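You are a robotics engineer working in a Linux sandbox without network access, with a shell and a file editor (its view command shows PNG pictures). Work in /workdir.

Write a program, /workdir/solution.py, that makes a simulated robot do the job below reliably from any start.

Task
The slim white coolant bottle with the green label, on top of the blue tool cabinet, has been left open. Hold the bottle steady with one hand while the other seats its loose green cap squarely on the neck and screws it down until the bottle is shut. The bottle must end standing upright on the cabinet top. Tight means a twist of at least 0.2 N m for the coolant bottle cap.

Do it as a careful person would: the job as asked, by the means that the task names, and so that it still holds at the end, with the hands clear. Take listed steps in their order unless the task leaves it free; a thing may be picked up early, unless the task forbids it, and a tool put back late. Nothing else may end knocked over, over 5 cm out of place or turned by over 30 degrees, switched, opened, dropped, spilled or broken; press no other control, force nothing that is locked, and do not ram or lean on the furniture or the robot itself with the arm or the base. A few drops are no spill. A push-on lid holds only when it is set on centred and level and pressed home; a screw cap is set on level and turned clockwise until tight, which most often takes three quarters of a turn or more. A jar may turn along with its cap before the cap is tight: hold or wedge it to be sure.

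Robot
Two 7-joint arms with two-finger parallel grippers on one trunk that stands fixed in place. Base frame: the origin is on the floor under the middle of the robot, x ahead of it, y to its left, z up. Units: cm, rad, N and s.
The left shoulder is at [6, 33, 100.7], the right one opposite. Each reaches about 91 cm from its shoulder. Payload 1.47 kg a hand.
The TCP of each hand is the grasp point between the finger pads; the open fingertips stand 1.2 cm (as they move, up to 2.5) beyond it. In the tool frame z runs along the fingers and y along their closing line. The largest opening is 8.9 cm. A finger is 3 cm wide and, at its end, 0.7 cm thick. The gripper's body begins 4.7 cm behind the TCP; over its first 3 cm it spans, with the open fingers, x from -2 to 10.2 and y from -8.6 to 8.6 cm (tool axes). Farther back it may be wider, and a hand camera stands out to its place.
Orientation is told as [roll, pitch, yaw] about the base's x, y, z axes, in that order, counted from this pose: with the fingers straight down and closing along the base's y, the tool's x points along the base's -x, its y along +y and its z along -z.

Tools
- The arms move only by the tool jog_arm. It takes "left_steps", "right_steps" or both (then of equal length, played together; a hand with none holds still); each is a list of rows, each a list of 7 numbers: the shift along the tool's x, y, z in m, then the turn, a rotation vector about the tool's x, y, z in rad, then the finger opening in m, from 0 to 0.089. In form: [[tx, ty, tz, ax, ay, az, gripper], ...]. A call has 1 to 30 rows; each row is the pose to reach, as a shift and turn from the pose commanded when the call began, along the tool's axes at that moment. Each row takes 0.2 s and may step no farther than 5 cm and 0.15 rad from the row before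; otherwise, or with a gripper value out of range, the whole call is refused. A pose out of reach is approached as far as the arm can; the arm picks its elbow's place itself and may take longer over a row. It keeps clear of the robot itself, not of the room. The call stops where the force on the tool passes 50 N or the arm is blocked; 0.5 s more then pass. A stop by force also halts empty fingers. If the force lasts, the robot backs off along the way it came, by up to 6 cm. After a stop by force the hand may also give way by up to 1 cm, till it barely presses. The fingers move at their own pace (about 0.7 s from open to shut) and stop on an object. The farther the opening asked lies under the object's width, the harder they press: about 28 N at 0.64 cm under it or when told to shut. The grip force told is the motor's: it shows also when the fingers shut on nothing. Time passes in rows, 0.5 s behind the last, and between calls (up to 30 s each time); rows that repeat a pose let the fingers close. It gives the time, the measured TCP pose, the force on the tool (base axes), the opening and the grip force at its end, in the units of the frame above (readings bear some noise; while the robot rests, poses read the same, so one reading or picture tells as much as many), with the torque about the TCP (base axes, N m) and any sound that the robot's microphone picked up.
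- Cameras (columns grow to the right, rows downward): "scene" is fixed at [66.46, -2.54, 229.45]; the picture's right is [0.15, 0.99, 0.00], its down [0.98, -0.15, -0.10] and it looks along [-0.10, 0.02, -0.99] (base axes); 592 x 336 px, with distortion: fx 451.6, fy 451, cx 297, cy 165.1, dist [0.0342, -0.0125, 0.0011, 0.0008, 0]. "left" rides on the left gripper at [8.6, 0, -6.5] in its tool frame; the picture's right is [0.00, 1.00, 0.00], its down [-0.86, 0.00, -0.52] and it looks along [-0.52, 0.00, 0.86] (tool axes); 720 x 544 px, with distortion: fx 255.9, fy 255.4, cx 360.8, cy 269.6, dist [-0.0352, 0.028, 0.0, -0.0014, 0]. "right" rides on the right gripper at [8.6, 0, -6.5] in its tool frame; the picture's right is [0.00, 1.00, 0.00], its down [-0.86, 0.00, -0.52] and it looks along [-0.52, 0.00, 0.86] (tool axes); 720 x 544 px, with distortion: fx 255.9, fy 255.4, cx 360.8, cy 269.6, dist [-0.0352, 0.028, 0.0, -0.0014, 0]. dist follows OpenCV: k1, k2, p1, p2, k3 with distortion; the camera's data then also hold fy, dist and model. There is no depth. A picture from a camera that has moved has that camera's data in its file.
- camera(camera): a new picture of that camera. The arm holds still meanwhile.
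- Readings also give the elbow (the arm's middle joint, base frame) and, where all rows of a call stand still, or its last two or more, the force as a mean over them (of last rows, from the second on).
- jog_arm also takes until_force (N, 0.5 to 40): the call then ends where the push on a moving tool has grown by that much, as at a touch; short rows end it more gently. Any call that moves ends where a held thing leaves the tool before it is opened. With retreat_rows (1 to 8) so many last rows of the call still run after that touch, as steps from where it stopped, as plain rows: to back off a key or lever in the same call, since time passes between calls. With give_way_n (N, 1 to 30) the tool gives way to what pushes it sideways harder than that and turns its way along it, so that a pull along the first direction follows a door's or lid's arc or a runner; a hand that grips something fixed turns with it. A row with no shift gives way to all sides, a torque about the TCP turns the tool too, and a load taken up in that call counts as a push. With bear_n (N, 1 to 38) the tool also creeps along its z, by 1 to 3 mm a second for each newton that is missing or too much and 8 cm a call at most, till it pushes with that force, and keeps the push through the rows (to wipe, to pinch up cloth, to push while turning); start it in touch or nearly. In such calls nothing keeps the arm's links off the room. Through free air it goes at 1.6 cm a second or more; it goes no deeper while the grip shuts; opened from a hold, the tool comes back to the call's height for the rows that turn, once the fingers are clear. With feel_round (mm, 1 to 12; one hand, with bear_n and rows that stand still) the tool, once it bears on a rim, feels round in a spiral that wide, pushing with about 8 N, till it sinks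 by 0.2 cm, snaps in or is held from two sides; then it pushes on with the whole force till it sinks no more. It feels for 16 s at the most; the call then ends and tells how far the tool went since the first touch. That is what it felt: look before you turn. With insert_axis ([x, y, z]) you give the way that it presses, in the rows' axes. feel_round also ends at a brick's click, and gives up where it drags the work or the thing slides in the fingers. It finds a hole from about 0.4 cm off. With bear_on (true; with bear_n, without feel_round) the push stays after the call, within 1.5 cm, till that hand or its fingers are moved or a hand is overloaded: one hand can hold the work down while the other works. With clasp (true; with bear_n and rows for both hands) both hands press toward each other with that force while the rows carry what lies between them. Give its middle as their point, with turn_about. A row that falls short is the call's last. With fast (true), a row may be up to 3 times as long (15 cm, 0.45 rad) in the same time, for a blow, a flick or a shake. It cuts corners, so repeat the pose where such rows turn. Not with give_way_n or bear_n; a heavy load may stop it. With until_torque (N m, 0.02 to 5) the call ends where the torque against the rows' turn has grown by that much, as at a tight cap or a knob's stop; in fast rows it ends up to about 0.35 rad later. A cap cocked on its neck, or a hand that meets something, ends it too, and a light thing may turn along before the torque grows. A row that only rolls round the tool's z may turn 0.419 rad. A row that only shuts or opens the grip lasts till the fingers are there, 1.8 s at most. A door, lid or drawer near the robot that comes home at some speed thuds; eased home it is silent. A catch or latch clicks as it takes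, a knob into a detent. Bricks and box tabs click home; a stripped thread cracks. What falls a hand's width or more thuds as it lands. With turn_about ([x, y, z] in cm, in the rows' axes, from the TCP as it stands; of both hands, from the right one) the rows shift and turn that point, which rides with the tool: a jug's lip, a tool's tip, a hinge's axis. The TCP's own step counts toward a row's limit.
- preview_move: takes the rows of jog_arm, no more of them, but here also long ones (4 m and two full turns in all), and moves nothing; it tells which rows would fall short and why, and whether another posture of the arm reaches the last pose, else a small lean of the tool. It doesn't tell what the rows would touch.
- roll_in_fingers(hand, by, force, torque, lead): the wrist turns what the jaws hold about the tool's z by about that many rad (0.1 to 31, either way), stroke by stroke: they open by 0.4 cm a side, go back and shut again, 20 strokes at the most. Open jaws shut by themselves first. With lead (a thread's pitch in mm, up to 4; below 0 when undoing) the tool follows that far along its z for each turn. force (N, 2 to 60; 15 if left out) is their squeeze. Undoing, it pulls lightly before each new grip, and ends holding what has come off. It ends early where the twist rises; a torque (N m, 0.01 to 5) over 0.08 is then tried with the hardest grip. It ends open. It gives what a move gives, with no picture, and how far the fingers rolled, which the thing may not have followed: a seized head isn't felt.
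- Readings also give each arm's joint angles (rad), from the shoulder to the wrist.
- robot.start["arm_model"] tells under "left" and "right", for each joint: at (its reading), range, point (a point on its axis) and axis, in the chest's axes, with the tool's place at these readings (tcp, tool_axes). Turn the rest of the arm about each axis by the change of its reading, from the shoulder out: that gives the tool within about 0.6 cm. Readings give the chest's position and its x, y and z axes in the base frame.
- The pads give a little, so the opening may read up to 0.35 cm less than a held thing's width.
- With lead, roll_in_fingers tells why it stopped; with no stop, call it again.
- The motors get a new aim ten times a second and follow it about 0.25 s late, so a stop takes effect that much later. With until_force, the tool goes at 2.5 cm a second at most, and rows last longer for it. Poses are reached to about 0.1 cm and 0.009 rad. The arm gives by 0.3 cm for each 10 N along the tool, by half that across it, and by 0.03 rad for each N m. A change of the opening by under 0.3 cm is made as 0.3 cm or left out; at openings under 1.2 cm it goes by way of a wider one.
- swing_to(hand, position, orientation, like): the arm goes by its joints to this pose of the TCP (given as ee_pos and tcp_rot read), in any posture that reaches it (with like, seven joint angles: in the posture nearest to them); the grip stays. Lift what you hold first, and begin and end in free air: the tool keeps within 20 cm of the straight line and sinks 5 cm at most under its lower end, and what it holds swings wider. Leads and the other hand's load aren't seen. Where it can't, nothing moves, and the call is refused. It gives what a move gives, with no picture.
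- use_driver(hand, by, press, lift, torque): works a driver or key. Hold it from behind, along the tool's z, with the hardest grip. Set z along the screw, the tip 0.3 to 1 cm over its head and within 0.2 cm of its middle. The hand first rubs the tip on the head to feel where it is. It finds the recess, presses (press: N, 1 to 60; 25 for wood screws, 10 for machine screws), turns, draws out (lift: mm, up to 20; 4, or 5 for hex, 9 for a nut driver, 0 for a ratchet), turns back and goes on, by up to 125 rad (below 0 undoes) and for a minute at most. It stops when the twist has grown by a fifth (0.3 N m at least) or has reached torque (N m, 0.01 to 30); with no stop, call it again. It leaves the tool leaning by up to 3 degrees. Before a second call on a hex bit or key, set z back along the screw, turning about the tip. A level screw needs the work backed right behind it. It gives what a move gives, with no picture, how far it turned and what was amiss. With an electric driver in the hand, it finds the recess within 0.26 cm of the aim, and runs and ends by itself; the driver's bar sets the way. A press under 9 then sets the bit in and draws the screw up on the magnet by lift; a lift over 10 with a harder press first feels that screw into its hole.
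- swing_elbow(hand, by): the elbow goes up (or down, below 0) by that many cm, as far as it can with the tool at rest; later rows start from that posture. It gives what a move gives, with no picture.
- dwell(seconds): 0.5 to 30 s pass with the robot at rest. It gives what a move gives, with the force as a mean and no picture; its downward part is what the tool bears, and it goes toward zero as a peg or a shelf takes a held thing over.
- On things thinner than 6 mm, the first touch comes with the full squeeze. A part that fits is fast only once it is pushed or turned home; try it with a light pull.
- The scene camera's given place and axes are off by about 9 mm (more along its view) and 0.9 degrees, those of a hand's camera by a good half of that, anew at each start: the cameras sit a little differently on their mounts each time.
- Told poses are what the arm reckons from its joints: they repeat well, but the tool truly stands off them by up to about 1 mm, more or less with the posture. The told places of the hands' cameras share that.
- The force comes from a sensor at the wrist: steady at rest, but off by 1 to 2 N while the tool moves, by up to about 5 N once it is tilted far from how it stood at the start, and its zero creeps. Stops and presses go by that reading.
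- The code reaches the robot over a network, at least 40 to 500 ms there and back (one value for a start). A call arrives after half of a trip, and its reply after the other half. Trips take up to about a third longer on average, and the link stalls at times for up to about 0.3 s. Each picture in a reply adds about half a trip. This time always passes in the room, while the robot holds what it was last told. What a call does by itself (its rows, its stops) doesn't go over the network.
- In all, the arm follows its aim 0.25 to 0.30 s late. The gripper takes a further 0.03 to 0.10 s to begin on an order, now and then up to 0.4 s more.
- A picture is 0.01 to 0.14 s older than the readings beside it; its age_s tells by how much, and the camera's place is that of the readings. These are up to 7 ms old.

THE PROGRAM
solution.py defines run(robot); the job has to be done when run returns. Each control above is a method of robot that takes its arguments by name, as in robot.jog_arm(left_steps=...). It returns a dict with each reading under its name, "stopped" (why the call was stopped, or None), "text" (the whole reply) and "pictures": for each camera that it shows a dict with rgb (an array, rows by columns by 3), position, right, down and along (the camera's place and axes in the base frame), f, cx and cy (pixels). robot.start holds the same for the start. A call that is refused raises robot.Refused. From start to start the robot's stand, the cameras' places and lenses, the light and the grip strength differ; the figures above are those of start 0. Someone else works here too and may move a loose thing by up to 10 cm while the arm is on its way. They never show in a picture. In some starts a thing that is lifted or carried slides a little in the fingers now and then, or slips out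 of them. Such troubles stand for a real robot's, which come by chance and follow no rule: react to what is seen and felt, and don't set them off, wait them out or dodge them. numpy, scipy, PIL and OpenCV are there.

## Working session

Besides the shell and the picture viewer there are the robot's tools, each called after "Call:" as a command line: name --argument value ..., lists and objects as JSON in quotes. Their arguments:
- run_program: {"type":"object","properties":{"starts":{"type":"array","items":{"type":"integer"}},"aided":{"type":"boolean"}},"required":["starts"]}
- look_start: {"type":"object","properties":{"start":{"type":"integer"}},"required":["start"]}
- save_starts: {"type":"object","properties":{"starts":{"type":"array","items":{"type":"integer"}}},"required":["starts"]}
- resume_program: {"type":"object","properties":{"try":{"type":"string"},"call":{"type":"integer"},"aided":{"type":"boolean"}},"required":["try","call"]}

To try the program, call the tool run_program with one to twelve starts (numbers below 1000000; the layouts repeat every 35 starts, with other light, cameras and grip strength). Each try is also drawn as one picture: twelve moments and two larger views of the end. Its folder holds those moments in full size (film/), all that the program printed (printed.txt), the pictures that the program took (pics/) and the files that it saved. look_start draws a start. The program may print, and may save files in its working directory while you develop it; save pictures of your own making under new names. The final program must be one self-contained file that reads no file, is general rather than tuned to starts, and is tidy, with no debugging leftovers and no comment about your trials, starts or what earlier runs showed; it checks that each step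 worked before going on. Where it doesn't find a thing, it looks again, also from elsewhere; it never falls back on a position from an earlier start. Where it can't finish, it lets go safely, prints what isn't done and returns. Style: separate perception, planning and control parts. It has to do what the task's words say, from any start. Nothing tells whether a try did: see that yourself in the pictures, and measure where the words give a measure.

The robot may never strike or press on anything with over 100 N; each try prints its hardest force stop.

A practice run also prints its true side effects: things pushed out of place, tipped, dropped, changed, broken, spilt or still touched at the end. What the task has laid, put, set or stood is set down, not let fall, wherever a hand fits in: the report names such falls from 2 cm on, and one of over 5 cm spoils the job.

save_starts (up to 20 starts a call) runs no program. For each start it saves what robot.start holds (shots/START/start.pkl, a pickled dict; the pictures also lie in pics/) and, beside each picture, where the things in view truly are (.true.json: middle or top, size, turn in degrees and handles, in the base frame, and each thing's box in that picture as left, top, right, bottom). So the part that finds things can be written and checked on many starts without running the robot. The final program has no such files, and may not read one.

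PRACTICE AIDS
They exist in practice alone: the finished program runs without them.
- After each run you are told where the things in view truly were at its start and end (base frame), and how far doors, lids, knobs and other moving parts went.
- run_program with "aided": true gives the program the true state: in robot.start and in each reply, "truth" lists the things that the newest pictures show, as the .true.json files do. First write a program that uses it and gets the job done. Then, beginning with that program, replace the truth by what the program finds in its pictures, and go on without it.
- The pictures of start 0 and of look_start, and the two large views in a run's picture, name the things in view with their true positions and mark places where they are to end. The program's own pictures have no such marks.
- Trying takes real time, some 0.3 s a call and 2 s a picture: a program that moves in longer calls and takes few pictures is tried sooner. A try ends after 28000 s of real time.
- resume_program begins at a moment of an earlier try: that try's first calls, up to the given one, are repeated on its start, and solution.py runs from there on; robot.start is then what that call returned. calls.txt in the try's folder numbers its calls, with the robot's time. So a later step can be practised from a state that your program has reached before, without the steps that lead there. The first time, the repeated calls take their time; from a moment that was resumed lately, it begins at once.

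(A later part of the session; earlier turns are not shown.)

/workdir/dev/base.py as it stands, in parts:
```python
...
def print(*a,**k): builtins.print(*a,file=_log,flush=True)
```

```bash
cd /workdir; ls; ls dev runs; cat dev/kin.py; cat dev/base.py
```

```text
dev
pics
runs
shots
solution.py
start0
dev:
base.py
e1.py
e2.py
e3.py
e4.py
e5.py
e6.py
e7.py
e8.py
e9.py
kin.py
m.png
mont.py
reach.py
scenes0.png
scenes1.png
scenes2.png
z.png

runs:
003_start0
004_start0
005_start0
005_start1
005_start2
005_start3
005_start4
005_start5
006_start0
006_start1
006_start10
006_start11
006_start6
006_start7
006_start8
006_start9
007_start6
008_start6
009_start6
010_start6
011_start6
012_start6
013_start6
014_start6
015_start6
import numpy as np
from scipy.spatial.transform import Rotation as Rot
R0=np.diag([-1.,1.,-1.])
def rot(v): return Rot.from_rotvec(v).as_matrix()
class Arm:
    def __init__(s,start,hand):
        m=start['arm_model'][hand]
        s.at=np.array(m['at']); s.rng=np.array(m['range'])
        s.pt=np.array(m['point'])+start['chest position']; s.ax=np.array(m['axis']); s.ax/=np.linalg.norm(s.ax,axis=1)[:,None]
        s.tcp=np.array(m['tcp'])+start['chest position']; s.R=np.array(m['tool_axes']).T
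    def fk(s,q):
        R=np.eye(3);t=np.zeros(3);P=[];A=[]
        for i in range(7):
            p=R@s.pt[i]+t;a=R@s.ax[i];P.append(p);A.append(a)
            Q=rot(a*(q[i]-s.at[i]));R=Q@R;t=Q@(t-p)+p
        return R@s.tcp+t,R@s.R,np.array(P),np.array(A)
    def ik(s,p,R,q,n=200):
        q=np.array(q,float)
        for _ in range(n):
            pp,RR,P,A=s.fk(q)
            e=np.r_[p-pp,20*Rot.from_matrix(R@RR.T).as_rotvec()]
            if np.linalg.norm(e)<0.02:break
            J=np.vstack([np.cross(A,pp-P).T,20*A.T])
            dq=J.T@np.linalg.solve(J@J.T+2*np.eye(6),e)
            dq*=min(1,0.2/np.abs(dq).max())
            q=np.clip(q+dq,s.rng[:,0]+.03,s.rng[:,1]-.03)
        return q,np.linalg.norm(e)
def tool(az,tilt):
    """fingers lean by tilt from straight down toward azimuth az, camera on far/top side"""
    h=np.array([np.cos(az),np.sin(az),0]);u=np.array([0,0,1.])
    z=h*np.sin(tilt)-u*np.cos(tilt);x=h*np.cos(tilt)+u*np.sin(tilt)
    return np.column_stack([x,np.cross(z,x),z])
def pose(r,h):
    return np.array(r[h+'_ee_pos'],float), Rot.from_euler('xyz',r[h+'_tcp_rot']).as_matrix()@R0
def rpy(R): return Rot.from_matrix(R@R0.T).as_euler('xyz').tolist()
class Ctl:
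    def __init__(s,robot):
        s.robot=robot;s.r=robot.start;s.g={'left':.089,'right':.089}
        s.cmd={h:pose(s.r,h) for h in s.g}
    def show(s,tag,hs=('left','right')):
        r=s.r
        print(f"[{r['clock']:.1f}] {tag} stop={(r['stopped'] or '')[:70]}",[ (k,v) for k,v in r.items() if k not in('text','pictures','truth','stopped','clock','arm_model') and not k.startswith(('left','right','chest','stopped'))] or '')
        for h in hs: print('   ',h,r[h+'_ee_pos'],r[h+'_tcp_rot'],'F',r[h+'_wrist_force'],'M',r[h+'_moment'],'gap',r[h+'_finger_gap'],r[h+'_gripper_force'],'q',np.round(r[h+'_joint angles'],2).tolist())
    def go(s,h,p=None,R=None,g=None,step=3.,astep=.12,hold=0,tag='',**kw):
        p0,Ra=s.cmd[h]
        p=p0 if p is None else np.array(p,float);R=Ra if R is None else R
        if g is not None:s.g[h]=g
        t=Ra.T@(p-p0);a=Rot.from_matrix(Ra.T@R).as_rotvec()
        n=max(1,int(np.ceil(max(np.linalg.norm(t)/step,np.linalg.norm(a)/astep))))
        if n+hold>30:
            s.go(h,(p+p0)/2,Ra@rot(a/2),g,step,astep,tag=tag,**kw)
            return s.go(h,p,R,g,step,astep,hold,tag=tag,**kw)
        rows=[[*(t*min(k,n)/n/100),*(a*min(k,n)/n),s.g[h]] for k in range(1,n+1+hold)]
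        s.r=s.robot.jog_arm(**{h+'_steps':[[float(x) for x in w] for w in rows]},**kw)
        s.cmd[h]=pose(s.r,h) if s.r['stopped'] else (p,R)
        s.show(tag,(h,));return s.r
    def swing(s,h,p,R,like=None):
        kw={} if like is None else {'like':[float(x) for x in like]}
        s.r=s.robot.swing_to(hand=h,position=[float(x) for x in p],orientation=rpy(R),**kw)
        s.cmd[h]=pose(s.r,h);s.show('swing',(h,));return s.r
    def pic(s,c):
        s.r=s.robot.camera(camera=c);return s.r['pictures'][c]
def truth(r):
    return {t['name']:np.array(t['centre']) for t in r.get('truth',[])}

def tr(r,names=('coolant bottle','coolant bottle cap')):
    print('    T',[(t['name'][8:],t['centre'],t['yaw'],t['tilt']) for t in r.get('truth',[]) if t['name'] in names])
import builtins
_log=open('log.txt','w')
def print(*a,**k): builtins.print(*a,file=_log,flush=True)
```

```bash
cd /workdir; cat dev/e5.py; cat dev/e6.py; cat dev/e9.py; cat dev/mont.py; nproc; python3 -c "import cv2,scipy,numpy;print(cv2.__version__,scipy.__version__,numpy.__version__)"
```

```text
U=np.array([0,0,1.])
def hv(az): return np.array([np.cos(az),np.sin(az),0])
def run(robot):
    c=Ctl(robot);T=truth(robot.start);rad=np.radians
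    b=T['coolant bottle'];cap=b+[-10.8,-10.5,-9.1]
    az=rad(30);tl=rad(55)
    Rr=tool(az,tl);Rl=tool(rad(-40),rad(88))
    ar=Arm(robot.start,'right');al=Arm(robot.start,'left')
    q0=ar.at.copy();q0[6]+=np.pi
    p=cap+[0,0,22]-8*Rr[:,2]
    q,e=ar.ik(p,Rr,q0)
    c.swing('right',p,Rr,q);c.pic('right');tr(c.r);cap=truth(c.r)['coolant bottle cap']
    c.go('right',cap+[-2,-1,6]);c.pic('right');tr(c.r)
    cap=truth(c.r)['coolant bottle cap']
    g=cap-0.75*hv(az)
    c.go('right',g+[0,0,3],g=.05,hold=3);c.pic('right')
    c.go('right',g+[0,0,0.5],step=.15,until_force=4,tag='touch')
    zt=c.cmd['right'][0][2]
    c.go('right',[g[0],g[1],zt+.35],tag='up')
    c.go('right',g=0.0,hold=4,tag='close');c.pic('right');tr(c.r)
    pg=c.cmd['right'][0]
    c.go('right',pg+[0,0,2],step=.7,tag='lift');c.pic('right');tr(c.r)
    b=truth(c.r)['coolant bottle'];g=np.r_[b[:2],104.5]
    p=g-16*Rl[:,2]
    q,e=al.ik(p,Rl,[.4,.6,0,1.9,-.3,-.9,.2])
    c.swing('left',p+[0,0,6],Rl,q);c.go('left',p);c.pic('left');tr(c.r)
    b=truth(c.r)['coolant bottle'];g=np.r_[b[:2],104.5]
    c.go('left',g-8*Rl[:,2]);c.pic('left');tr(c.r)
    b=truth(c.r)['coolant bottle'];g=np.r_[b[:2],104.5]
    c.go('left',g-.3*Rl[:,2],until_force=5,step=1,tag='in')
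    c.go('left',g=0.,hold=4,tag='close');c.pic('left');tr(c.r)
    b=truth(c.r)['coolant bottle'];top=b+[0,0,9.9]
    off=pg-(cap-[0,0,.8])
    c.go('right',np.r_[pg[:2],top[2]+off[2]+1]);c.pic('right');tr(c.r)
    c.go('right',top+off+[0,0,.7]-4.5*hv(az));c.pic('right');tr(c.r)
    c.go('right',top+off+[0,0,.7]);c.pic('right');tr(c.r)
    t=truth(c.r);d=t['coolant bottle']-t['coolant bottle cap'];d[2]=0
    c.go('right',top+off+[0,0,.5]+d,hold=3);c.pic('left');c.pic('scene')
    c.go('right',top+off+[0,0,-1.5]+d,step=.1,until_force=4,tag='seat');c.pic('right');tr(c.r);c.pic('left')
    c.go('right',hold=3);c.show('rest')
U=np.array([0,0,1.])
def hv(az): return np.array([np.cos(az),np.sin(az),0])
def arc(c,axis,ang,step=.1,dz=0,hold=0,tag='',**kw):
    p0,Ra=c.cmd['right'];n=max(1,int(np.ceil(abs(ang)/step)))
    rows=[]
    for k in range(1,n+1+hold):
        f=min(k,n)/n;Q=rot(U*ang*f);p=axis+Q@(p0-axis)+U*dz*f
        rows.append([float(x) for x in [*(Ra.T@(p-p0)/100),*(Ra.T@U*ang*f),c.g['right']]])
    c.r=c.robot.jog_arm(right_steps=rows,**kw)
    c.cmd['right']=pose(c.r,'right') if c.r['stopped'] else (p,Q@Ra)
    c.show(tag)
def run(robot):
    c=Ctl(robot);rad=np.radians;c.g={'left':0.,'right':0.};print(list(robot.start))
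    axis=np.array([70.9,4.1,116])
    arc(c,axis,rad(-22),dz=-.1,tag='turn0',until_torque=.3);c.pic('right');tr(c.r)
    for k in range(14):
        c.go('right',g=.048,hold=2,tag='open')
        a=np.arctan2(*c.cmd['right'][1][1::-1,2])
        arc(c,axis,rad(52)-a,step=.14,tag='back')
        c.go('right',g=0.,hold=2,tag='shut')
        arc(c,axis,rad(-44),dz=-.05,tag='turn',until_torque=.3);st=c.r['stopped'];c.pic('right');tr(c.r)
        if st: print(st);break
    c.go('right',hold=3);c.show('rest')
U=np.array([0,0,1.])
def hv(az): return np.array([np.cos(az),np.sin(az),0])
def arc(c,axis,ang,step=.1,dz=0,hold=0,tag='',**kw):
    p0,Ra=c.cmd['right'];n=max(1,int(np.ceil(abs(ang)/step)))
    rows=[]
    for k in range(1,n+1+hold):
        f=min(k,n)/n;Q=rot(U*ang*f);p=axis+Q@(p0-axis)+U*dz*f
        rows.append([float(x) for x in [*(Ra.T@(p-p0)/100),*(Ra.T@U*ang*f),c.g['right']]])
    c.r=c.robot.jog_arm(right_steps=rows,**kw)
    c.cmd['right']=pose(c.r,'right') if c.r['stopped'] else (p,Q@Ra)
    c.show(tag)
def capt(c):
    c.pic('right');t=[t for t in c.r['truth'] if t['name'].endswith('cap')][0];print('    cap',t['centre'],t['yaw'],t['tilt']);return np.array(t['centre'])
def run(robot):
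    c=Ctl(robot);T=truth(robot.start);rad=np.radians;show=c.show;c.show=lambda *a:None
    b=T['coolant bottle'];cap=b+[-10.8,-10.5,-9.1];home=cap.copy()
    az=rad(30);tl=rad(55);Rr=tool(az,tl)
    ar=Arm(robot.start,'right');q0=ar.at.copy();q0[6]+=np.pi
    p=cap+[0,0,22]-8*Rr[:,2];q,e=ar.ik(p,Rr,q0)
    c.swing('right',p,Rr,q);cap=capt(c)
    for paz,sgn in [(75,-1),(75,-1),(50,-1),(50,-1),(30,-1),(30,-1)]:
        c.go('right',cap+[-2,-1,7],Rr,g=.05);cap=capt(c)
        g=np.r_[cap[:2],99.0]-0.75*hv(az)
        c.go('right',g+[0,0,2]);c.go('right',g,step=.5,until_force=4)
        c.go('right',g=0.,hold=3);pg,Rg=c.cmd['right'];loc=Rg.T@(cap-pg)
        c.go('right',pg+[-1,-1,4])
        raz=rad(-15);Rf=tool(raz,rad(35))@rot([0,0,np.pi])
        mid=Rg@rot([0,0,-np.pi/2])
        c.go('right',pg+[-1,-1,10],tool(rad(15),rad(40))@rot([0,0,-np.pi/2]))
        tgt=np.r_[home[:2]+[1,-1],97.9]-Rf@loc
        c.go('right',tgt+[0,0,3],Rf);pass
        c.go('right',tgt-[0,0,.4],step=.2,until_force=3);capt(c)
        c.go('right',g=.05,hold=3);c.go('right',c.cmd['right'][0]+[-1,0,6]);capt(c)
        c.go('right',tgt+[-2,0,10],tool(rad(15),rad(40))@rot([0,0,-np.pi/2]))
        Rp=tool(rad(paz),rad(40))
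        c.go('right',tgt+[-4,0,8],Rp,g=.089);cap=capt(c)
        d=sgn*hv(raz);corner=Rp@np.array([-1.5,0,2.5])
        a=np.r_[cap[:2],99.0]-d*3.0-corner
        c.go('right',a+[0,0,3],g=0.,hold=2);capt(c);c.go('right',a,step=.5,until_force=4)
        c.go('right',a+d*1.3,step=.4,until_force=6)
        c.go('right',a+d*2.8+[0,0,.55],step=.3,until_force=8);capt(c)
        c.go('right',a+d*4.6+[0,0,.55],step=.3,until_force=8);print('push',paz,sgn,c.r['stopped'],c.r.get('heard'))
        c.go('right',c.cmd['right'][0]+[-1,0,6],g=.089);cap=capt(c)
        if cap[2]>97.2:break
import sys,glob
from PIL import Image,ImageDraw
def mont(files,out,cols=3,scale=1.0,crop=None):
    ims=[Image.open(f).convert('RGB') for f in files]
    if crop: ims=[i.crop(crop) for i in ims]
    w=int(max(i.width for i in ims)*scale);h=int(max(i.height for i in ims)*scale)
    W=Image.new('RGB',(w*cols,h*((len(ims)+cols-1)//cols)))
    for k,(i,f) in enumerate(zip(ims,files)):
        i=i.resize((int(i.width*scale),int(i.height*scale)),Image.BICUBIC);ImageDraw.Draw(i).text((4,4),'/'.join(f.replace('/pics','').split('/')[-2:]),fill=(255,0,0))
        W.paste(i,((k%cols)*w,(k//cols)*h))
    W.save(out)
if __name__=='__main__':
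    mont(sys.argv[3:],'dev/m.png',int(sys.argv[1]),float(sys.argv[2]))
2
4.12.0 1.16.1 2.3.5
```

```bash
cd /workdir; python3 dev/mont.py 3 0.75 runs/007_start6/pics/*_right.png runs/007_start6/pics/*_left.png; ls runs/007_start6/pics/*.png; cat runs/007_start6/log.txt | cut -c1-220 | head -70
```

```text
runs/007_start6/pics/000_left.png
runs/007_start6/pics/000_right.png
runs/007_start6/pics/000_scene.png
runs/007_start6/pics/002_right.png
runs/007_start6/pics/005_right.png
runs/007_start6/pics/007_right.png
runs/007_start6/pics/012_right.png
runs/007_start6/pics/014_right.png
runs/007_start6/pics/019_left.png
runs/007_start6/pics/021_left.png
runs/007_start6/pics/025_left.png
runs/007_start6/pics/027_right.png
runs/007_start6/pics/030_right.png
runs/007_start6/pics/032_right.png
runs/007_start6/pics/034_left.png
runs/007_start6/pics/035_scene.png
runs/007_start6/pics/037_right.png
runs/007_start6/pics/038_left.png
[3.7] swing stop= 
    right [54.46, -9.66, 123.37] [-0.005, 0.961, -2.625] F [0.9, -0.7, 1.3] M [-0.05, 0.16, 0.05] gap 8.89 0.0 q [0.85, -0.4, -0.35, 2.12, -0.17, 0.44, 0.04]
    T [('bottle', [70.9, 4.1, 105.9], 135.0, 0), ('bottle cap', [60.1, -6.4, 96.8], 135.0, 0)]
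[6.6]  stop= 
    right [58.02, -7.39, 102.81] [-0.004, 0.962, -2.62] F [0.6, -0.4, 1.1] M [-0.05, 0.14, 0.03] gap 8.89 0.0 q [1.65, -0.1, -1.18, 2.42, 0.09, -0.2, -0.19]
    T [('bottle', [70.9, 4.1, 105.9], 135.0, 0), ('bottle cap', [60.1, -6.4, 96.8], 135.0, 0)]
[8.8]  stop= 
    right [59.42, -6.85, 99.83] [-0.004, 0.962, -2.621] F [1.0, -0.7, 1.5] M [-0.06, 0.21, 0.08] gap 4.99 0.0 q [2.57, -0.14, -2.08, 2.39, 0.16, -0.28, -0.27]
[12.2] touch stop=stopped in row 11 (right hand): the force on the tool changed by as mu 
    right [59.45, -6.87, 98.66] [0.002, 0.967, -2.616] F [1.0, -0.6, 2.6] M [-0.07, 0.19, 0.04] gap 4.99 1.0 q [2.67, -0.17, -2.16, 2.39, 0.21, -0.32, -0.33]
[13.2] up stop= 
    right [59.42, -6.76, 99.02] [-0.007, 0.96, -2.625] F [0.9, -0.9, 1.2] M [-0.01, 0.16, 0.08] gap 4.99 0.0 q [2.64, -0.16, -2.13, 2.39, 0.2, -0.3, -0.31]
[15.4] close stop= 
    right [59.42, -6.76, 99.03] [-0.007, 0.96, -2.623] F [0.9, -1.0, 1.4] M [-0.01, 0.16, 0.08] gap 3.71 25.2 q [2.64, -0.16, -2.13, 2.39, 0.2, -0.3, -0.31]
    T [('bottle', [70.9, 4.1, 105.9], 135.0, 0), ('bottle cap', [60.1, -6.3, 96.8], 135.0, 0)]
[17.1] lift stop= 
    right [59.37, -6.72, 101.0] [-0.005, 0.96, -2.623] F [0.5, -0.7, 1.2] M [-0.05, 0.14, 0.04] gap 3.71 24.5 q [2.44, -0.12, -1.96, 2.38, 0.13, -0.24, -0.23]
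    T [('bottle', [70.9, 4.1, 105.9], 135.0, 0), ('bottle cap', [60.1, -6.3, 98.8], 135.0, 0)]
[21.5] swing stop= 
    left [58.65, 14.41, 111.03] [0.128, 1.537, 2.571] F [0.9, 0.3, -0.9] M [-0.03, -0.06, -0.16] gap 8.89 0.0 q [1.96, -1.3, -1.26, 2.52, 0.4, -0.68, -1.53]
[22.9]  stop= 
    left [58.62, 14.33, 105.05] [0.105, 1.538, 2.548] F [1.0, 0.5, -0.8] M [-0.02, -0.05, -0.19] gap 8.89 0.0 q [2.0, -1.46, -1.41, 2.57, 0.24, -0.74, -1.59]
    T [('bottle', [70.9, 4.1, 105.9], 135.0, 0), ('bottle cap', [60.1, -6.3, 98.8], 135.0, 0)]
[24.6]  stop= 
    left [64.84, 9.24, 104.81] [0.087, 1.536, 2.53] F [0.9, 0.4, -0.5] M [0.01, -0.01, -0.19] gap 8.89 0.0 q [2.26, -1.43, -1.48, 2.3, 0.19, -0.72, -1.57]
    T [('bottle', [70.9, 4.1, 105.9], 135.0, 0), ('bottle cap', [60.1, -6.3, 98.8], 135.0, 0)]
[28.8] in stop= 
    left [70.67, 4.28, 104.45] [0.087, 1.536, 2.53] F [1.0, 0.3, -1.0] M [-0.06, -0.08, -0.18] gap 8.89 0.0 q [2.5, -1.43, -1.53, 2.01, 0.18, -0.66, -1.58]
[30.8] close stop= 
    left [70.67, 4.3, 104.46] [0.091, 1.536, 2.534] F [0.8, 0.3, -0.9] M [-0.05, -0.08, -0.16] gap 7.1 25.2 q [2.5, -1.43, -1.53, 2.01, 0.18, -0.66, -1.58]
    T [('bottle', [70.9, 4.1, 105.9], 135.0, 0), ('bottle cap', [60.1, -6.3, 98.8], 135.0, 0)]
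[33.5]  stop= 
    right [59.49, -6.69, 119.86] [-0.007, 0.958, -2.625] F [0.8, -0.5, 1.1] M [-0.05, 0.15, 0.04] gap 3.71 24.7 q [1.24, -0.24, -0.74, 2.04, -0.26, 0.33, 0.11]
    T [('bottle', [70.9, 4.1, 105.9], 135.0, 0), ('bottle cap', [60.2, -6.2, 117.7], 135.0, 0)]
[35.5]  stop= 
    right [66.49, 1.55, 119.44] [-0.007, 0.958, -2.623] F [0.8, -0.4, 1.1] M [-0.06, 0.16, 0.02] gap 3.71 24.8 q [1.26, 0.23, -0.81, 1.65, 0.41, 0.38, -0.27]
    T [('bottle', [70.9, 4.1, 105.9], 135.0, 0), ('bottle cap', [67.1, 2.0, 117.3], 135.0, 0)]
[37.3]  stop= 
    right [70.36, 3.81, 119.41] [-0.007, 0.958, -2.625] F [1.1, -0.5, 1.1] M [-0.06, 0.19, 0.06] gap 3.71 24.5 q [1.09, 0.42, -0.71, 1.42, 0.55, 0.47, -0.33]
    T [('bottle', [70.9, 4.1, 105.9], 135.0, 0), ('bottle cap', [71.0, 4.3, 117.2], 135.0, 0)]
[39.2]  stop= 
    right [70.21, 3.58, 119.19] [-0.005, 0.958, -2.623] F [0.6, -0.7, 0.6] M [-0.01, 0.1, 0.05] gap 3.71 24.6 q [1.09, 0.4, -0.71, 1.44, 0.55, 0.46, -0.34]
[44.3] seat stop=stopped in row 19 (right hand): the force on the tool changed by as mu 
    right [70.21, 3.61, 117.84] [-0.002, 0.958, -2.618] F [1.2, 0.0, 2.1] M [-0.14, 0.13, 0.04] gap 3.71 24.5 q [1.09, 0.4, -0.7, 1.47, 0.56, 0.42, -0.35]
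    T [('bottle', [70.9, 4.1, 105.9], 135.0, 0), ('bottle cap', [70.9, 4.1, 115.7], 135.0, 0)]
[46.6]  stop= 
    right [70.22, 3.61, 117.83] [-0.002, 0.958, -2.62] F [1.2, 0.1, 1.4] M [-0.13, 0.13, 0.05] gap 3.71 24.9 q [1.09, 0.4, -0.7, 1.47, 0.56, 0.42, -0.35]
[46.6] rest stop= 
    left [70.66, 4.28, 104.47] [0.059, 1.536, 2.503] F [0.4, -0.4, -0.7] M [-0.02, -0.09, -0.16] gap 7.1 25.1 q [2.5, -1.43, -1.53, 2.01, 0.18, -0.66, -1.58]
    right [70.22, 3.61, 117.83] [-0.002, 0.958, -2.62] F [1.2, 0.1, 1.4] M [-0.13, 0.13, 0.05] gap 3.71 24.9 q [1.09, 0.4, -0.7, 1.47, 0.56, 0.42, -0.35]
```

View /workdir/start0/pics/000_scene.png

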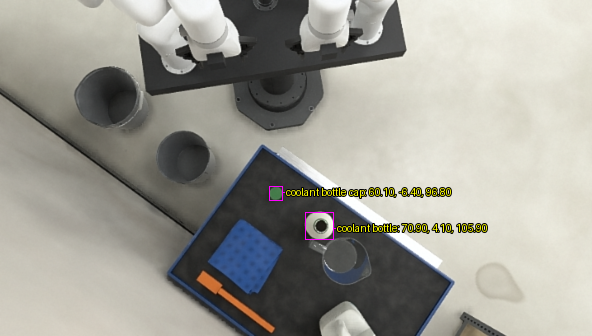

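View /workdir/dev/m.png

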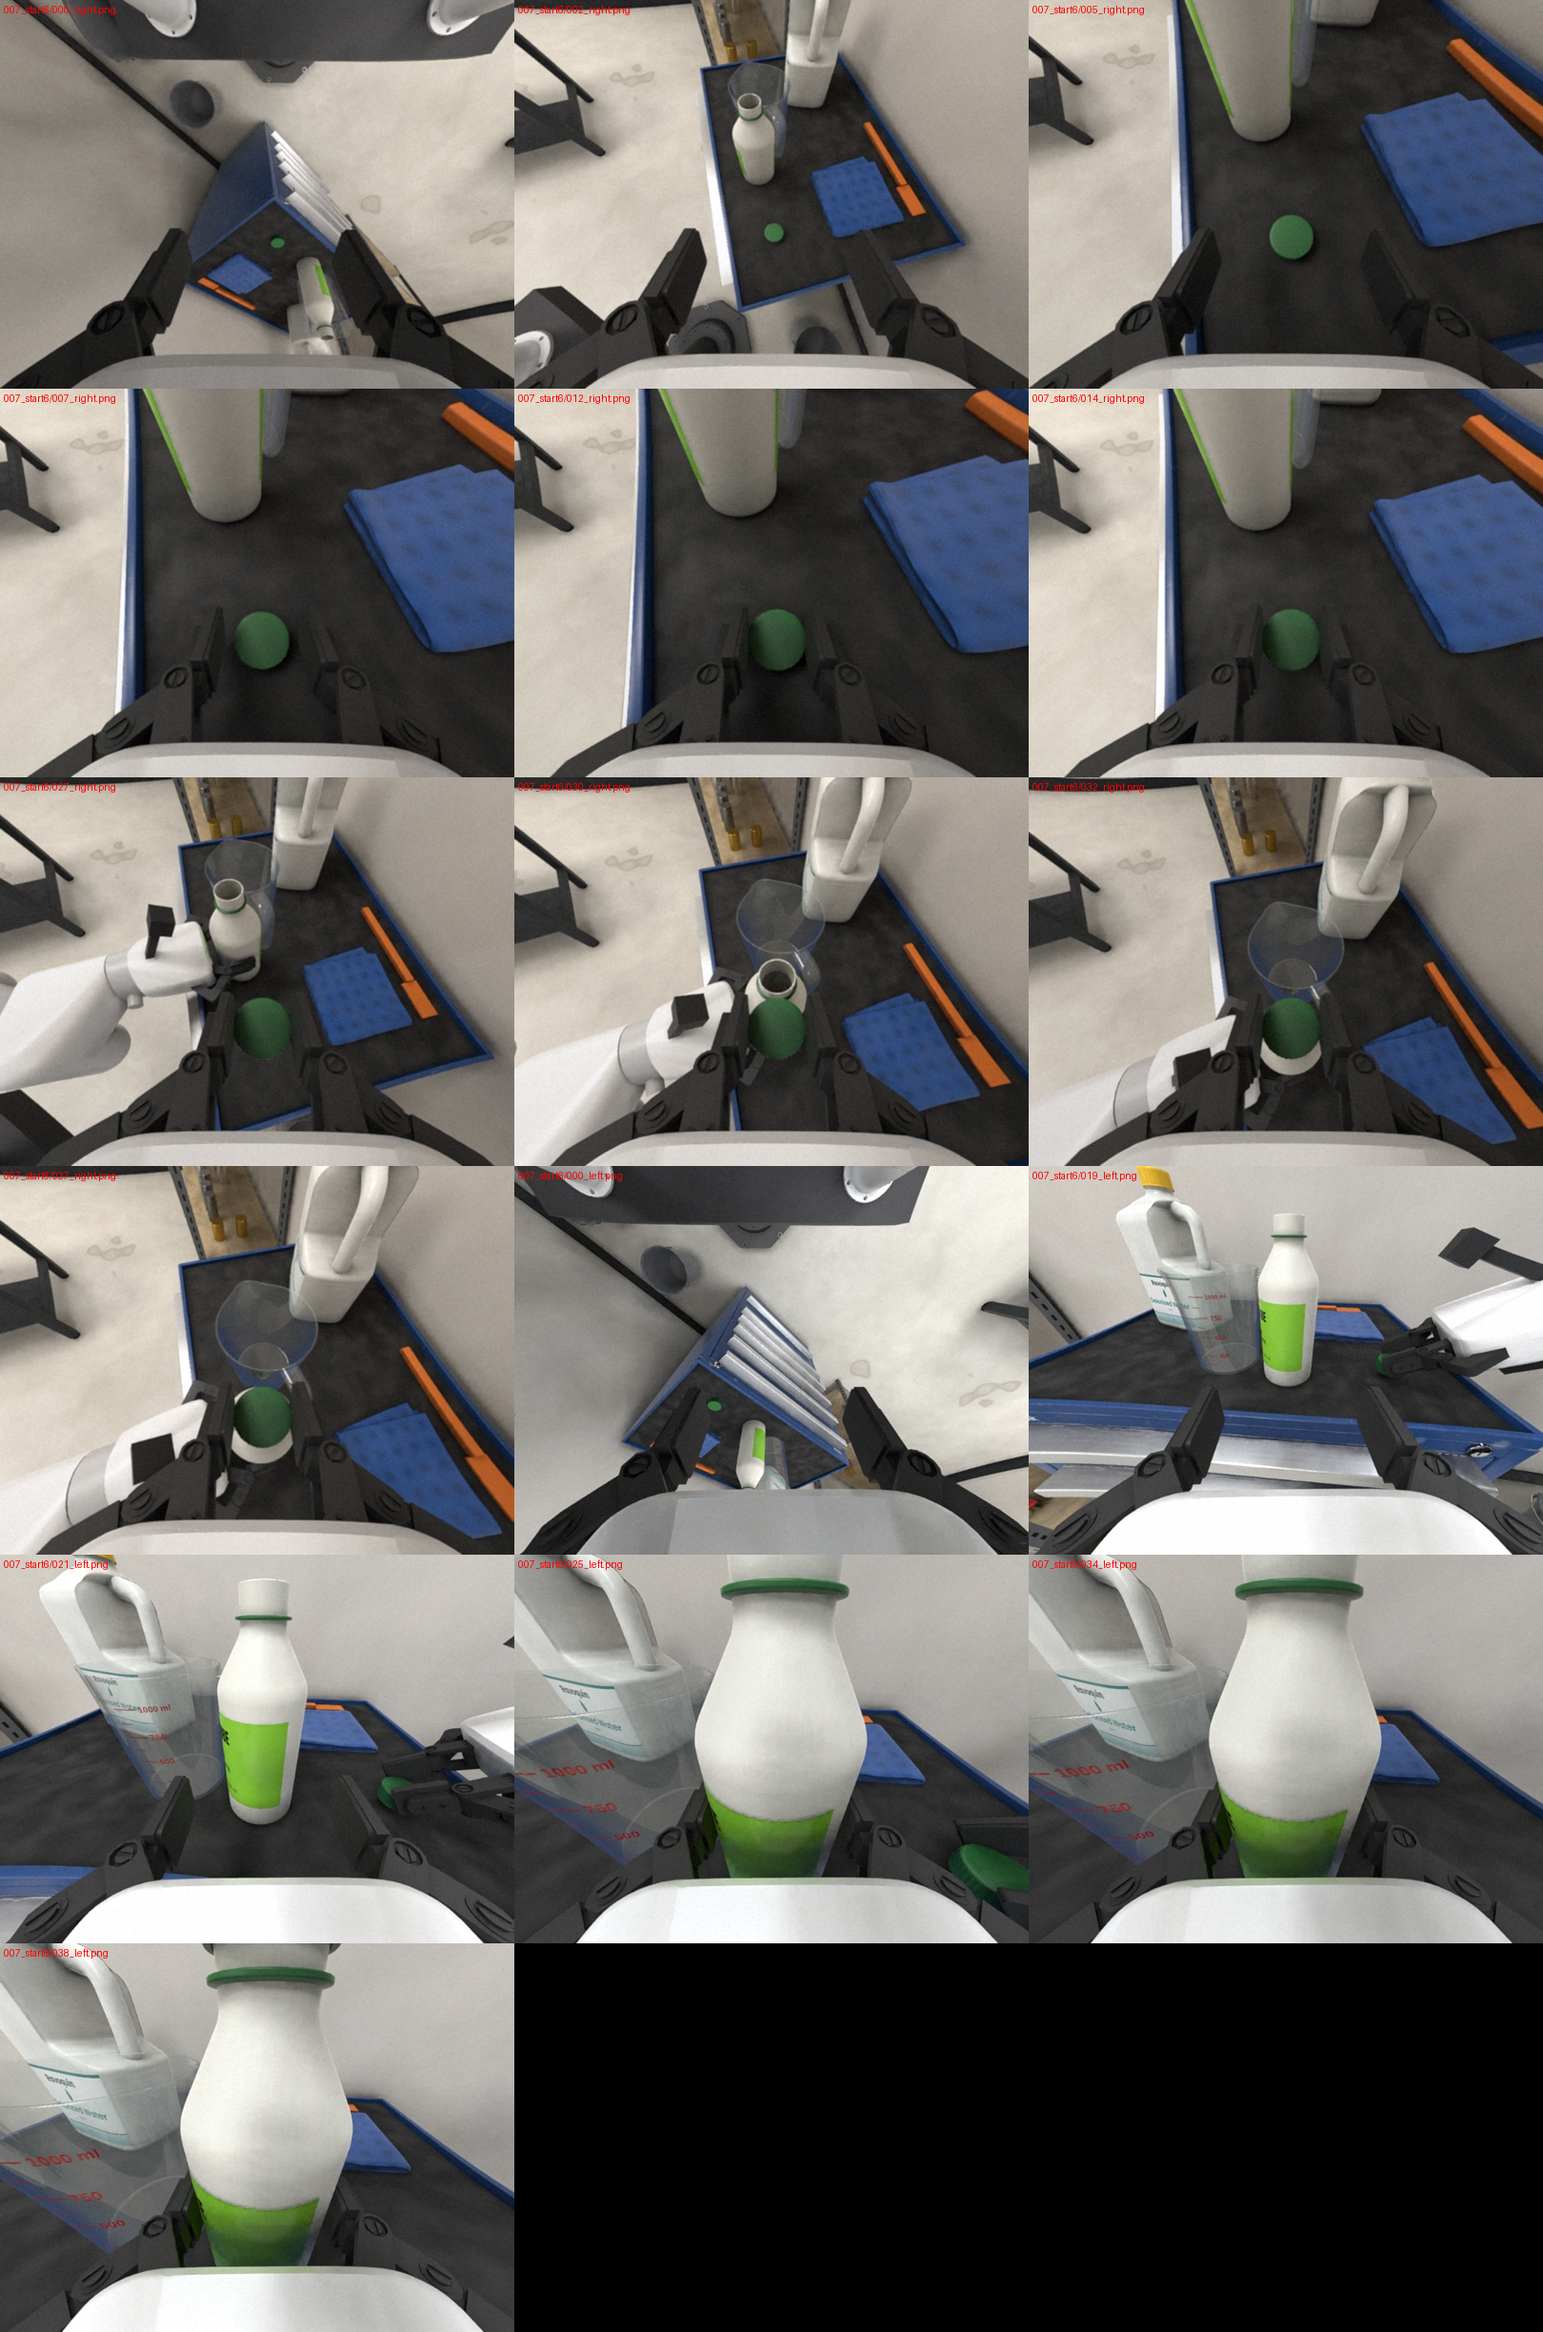

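```bash
cd /workdir; ls runs/013_start6/pics | head -8; ls runs/013_start6; cat runs/013_start6/pics/$(ls runs/013_start6/pics | grep json | tail -1) | head -c 1200; echo; python3 -c "
import pickle,numpy as np
s=pickle.load(open('shots/0/start.pkl','rb'))
m=s['arm_model']['right'];print(np.round(m['range'],2).tolist());print(np.round(m['point'],1).tolist(),m['tcp'])
print({k:(v if k!='rgb' else v.shape) for k,v in s['pictures']['right'].items()})
print([k for k in s])
"; cat runs/013_start6/log.txt | head -40; cat shots/0/pics/*scene.true.json | head -c 1500
```

```text
000_left.json
000_left.png
000_right.json
000_right.png
000_scene.json
000_scene.png
002_right.json
002_right.png
calls.txt
film
film.png
log.txt
pics
printed.txt
solution.py
{"position": [59.82, -6.11, 118.92], "right": [-0.0034, -1.0, 0.0025], "down": [-0.9883, 0.003, -0.1526], "along": [0.1526, -0.003, -0.9883], "f": 255.9, "cx": 360.8, "cy": 269.6, "fy": 255.4, "dist": [-0.0352, 0.028, 0.0, -0.0014, 0], "model": "radial", "age_s": 0.029}
[[-3.05, 3.05], [-2.02, 2.06], [-3.05, 3.05], [-0.05, 3.16], [-3.05, 3.05], [-1.66, 3.11], [-3.05, 3.05]]
[[6.0, -33.0, 0.0], [6.0, -33.0, 0.0], [0.4, -38.2, 28.3], [4.2, -34.8, 29.6], [23.7, -17.6, 53.2], [23.7, -17.6, 53.2], [29.4, -12.6, 43.5]] [29.43, -12.64, 28.54]
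{'position': array([ 20.91, -12.7 , 135.67]), 'right': array([-0.0019,  1.    , -0.0019]), 'down': array([0.8554, 0.0026, 0.5179]), 'along': array([ 5.179e-01, -6.000e-04, -8.554e-01]), 'f': 255.9, 'cx': 360.8, 'cy': 269.6, 'fy': 255.4, 'dist': array([-0.0352,  0.028 ,  0.    , -0.0014,  0.    ]), 'model': 'radial', 'age_s': 0.046, 'rgb': (544, 720, 3)}
['stopped', 'text', 'clock', 'left_ee_pos', 'left_tcp_rot', 'left_wrist_force', 'left_moment', 'left_finger_gap', 'left_gripper_force', 'left_joint angles', 'left_elbow', 'right_ee_pos', 'right_tcp_rot', 'right_wrist_force', 'right_moment', 'right_finger_gap', 'right_gripper_force', 'right_joint angles', 'right_elbow', 'chest position', 'chest axes', 'pictures', 'arm_model']
    cap [60.1, -6.4, 96.8] 135.0 0
    cap [60.1, -6.4, 96.8] 135.0 0
[19.2] flipped stop= 
    right [58.04, -6.48, 101.6] [-0.003, -0.616, -0.002] F [0.3, -0.2, 0.9] M [0.0, 0.11, -0.02] gap 3.71 25.1 q [1.8, 0.12, -1.29, 2.08, -0.39, 0.53, -2.31]
[23.3] down stop=stopped in row 17 (right hand): the force on the tool changed by as mu 
    right [58.08, -6.47, 98.95] [-0.005, -0.616, 0.0] F [0.3, -0.3, 1.2] M [0.0, 0.12, -0.01] gap 3.71 25.2 q [1.74, 0.19, -1.25, 2.12, -0.3, 0.44, -2.36]
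    cap [60.0, -6.5, 98.1] -91.0 90
    cap [60.1, -7.4, 97.9] -91.0 90
    cap [60.1, -7.4, 97.9] -91.0 90
    cap [60.1, -7.4, 97.9] -91.0 90
push 30 -1 None None
    cap [57.3, -6.9, 96.8] -65.0 180
    cap [57.3, -6.9, 96.8] -65.0 180
[59.2] flipped stop= 
    right [57.94, -6.41, 101.65] [0.003, -0.614, -0.004] F [0.5, -0.4, 0.6] M [0.03, 0.11, 0.0] gap 3.71 24.9 q [2.35, -0.19, -1.74, 2.04, -0.84, 0.69, -2.02]
[63.3] down stop=stopped in row 17 (right hand): the force on the tool changed by as mu 
    right [57.88, -6.47, 98.98] [0.002, -0.612, -0.001] F [0.2, -0.3, 1.5] M [-0.02, 0.12, -0.02] gap 3.71 24.8 q [2.44, -0.24, -1.83, 2.06, -0.95, 0.67, -1.93]
    cap [60.0, -6.4, 98.1] 90.0 90
    cap [59.9, -6.2, 97.9] 90.0 90
    cap [59.9, -6.2, 97.9] 90.0 90
    cap [59.9, -6.2, 97.9] 90.0 90
push 0 -1 None None
    cap [57.7, -6.2, 97.9] 91.0 88
{"time_s": 0.0, "things": [{"name": "coolant bottle", "centre": [70.9, 4.1, 105.9], "size": [7.2, 7.2, 19.8], "yaw": 135.0, "tilt": 0, "foot_top_z": [96.0, 115.8], "box": [305, 212, 333, 239]}, {"name": "coolant bottle cap", "centre": [60.1, -6.4, 96.8], "size": [3.8, 3.8, 1.6], "yaw": 135.0, "tilt": 0, "foot_top_z": [96.0, 97.6], "box": [269, 186, 282, 200]}]}
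```

```bash
cd /workdir; cat > dev/crops.py <<'E'
import sys,glob,json,cv2,numpy as np
from PIL import Image
out=[]
for f in sys.argv[1:]:
    im=np.array(Image.open(f).convert('RGB')).astype(np.float32)
    b=cv2.GaussianBlur(im,(0,0),1.2)
    R,G,B=b[...,0],b[...,1],b[...,2]
    g=G-np.maximum(R,B)
    m=((g>10)&(g>0.18*G)&(R-B<0.45*(G-B))).astype(np.uint8)
    n,l,st,c=cv2.connectedComponentsWithStats(m)
    if n<2: continue
    k=1+np.argmax(st[1:,4]);x,y=c[k]
    s=max(st[k,2],st[k,3])*0.8+6
    M=np.array([[s/80,0,x-s],[0,s/80,y-s]])
    t=cv2.warpAffine(im,M,(160,160),flags=cv2.INTER_CUBIC|cv2.WARP_INVERSE_MAP)
    t=np.clip(t*1.6,0,255).astype(np.uint8)
    cv2.putText(t,f.split('/')[1][:3]+f.split('/')[1][9:]+'/'+f.split('/')[-1][:3],(2,10),0,.35,(255,255,0))
    out.append(t)
C=10
while len(out)%C: out.append(out[0]*0)
Image.fromarray(np.vstack([np.hstack(out[i:i+C]) for i in range(0,len(out),C)])).save('dev/m.png')
E
python3 dev/crops.py runs/013_start6/pics/*right.png runs/005_start1/pics/*right.png runs/006_start8/pics/*right.png runs/006_start9/pics/*right.png
```

```text
(no output)
```

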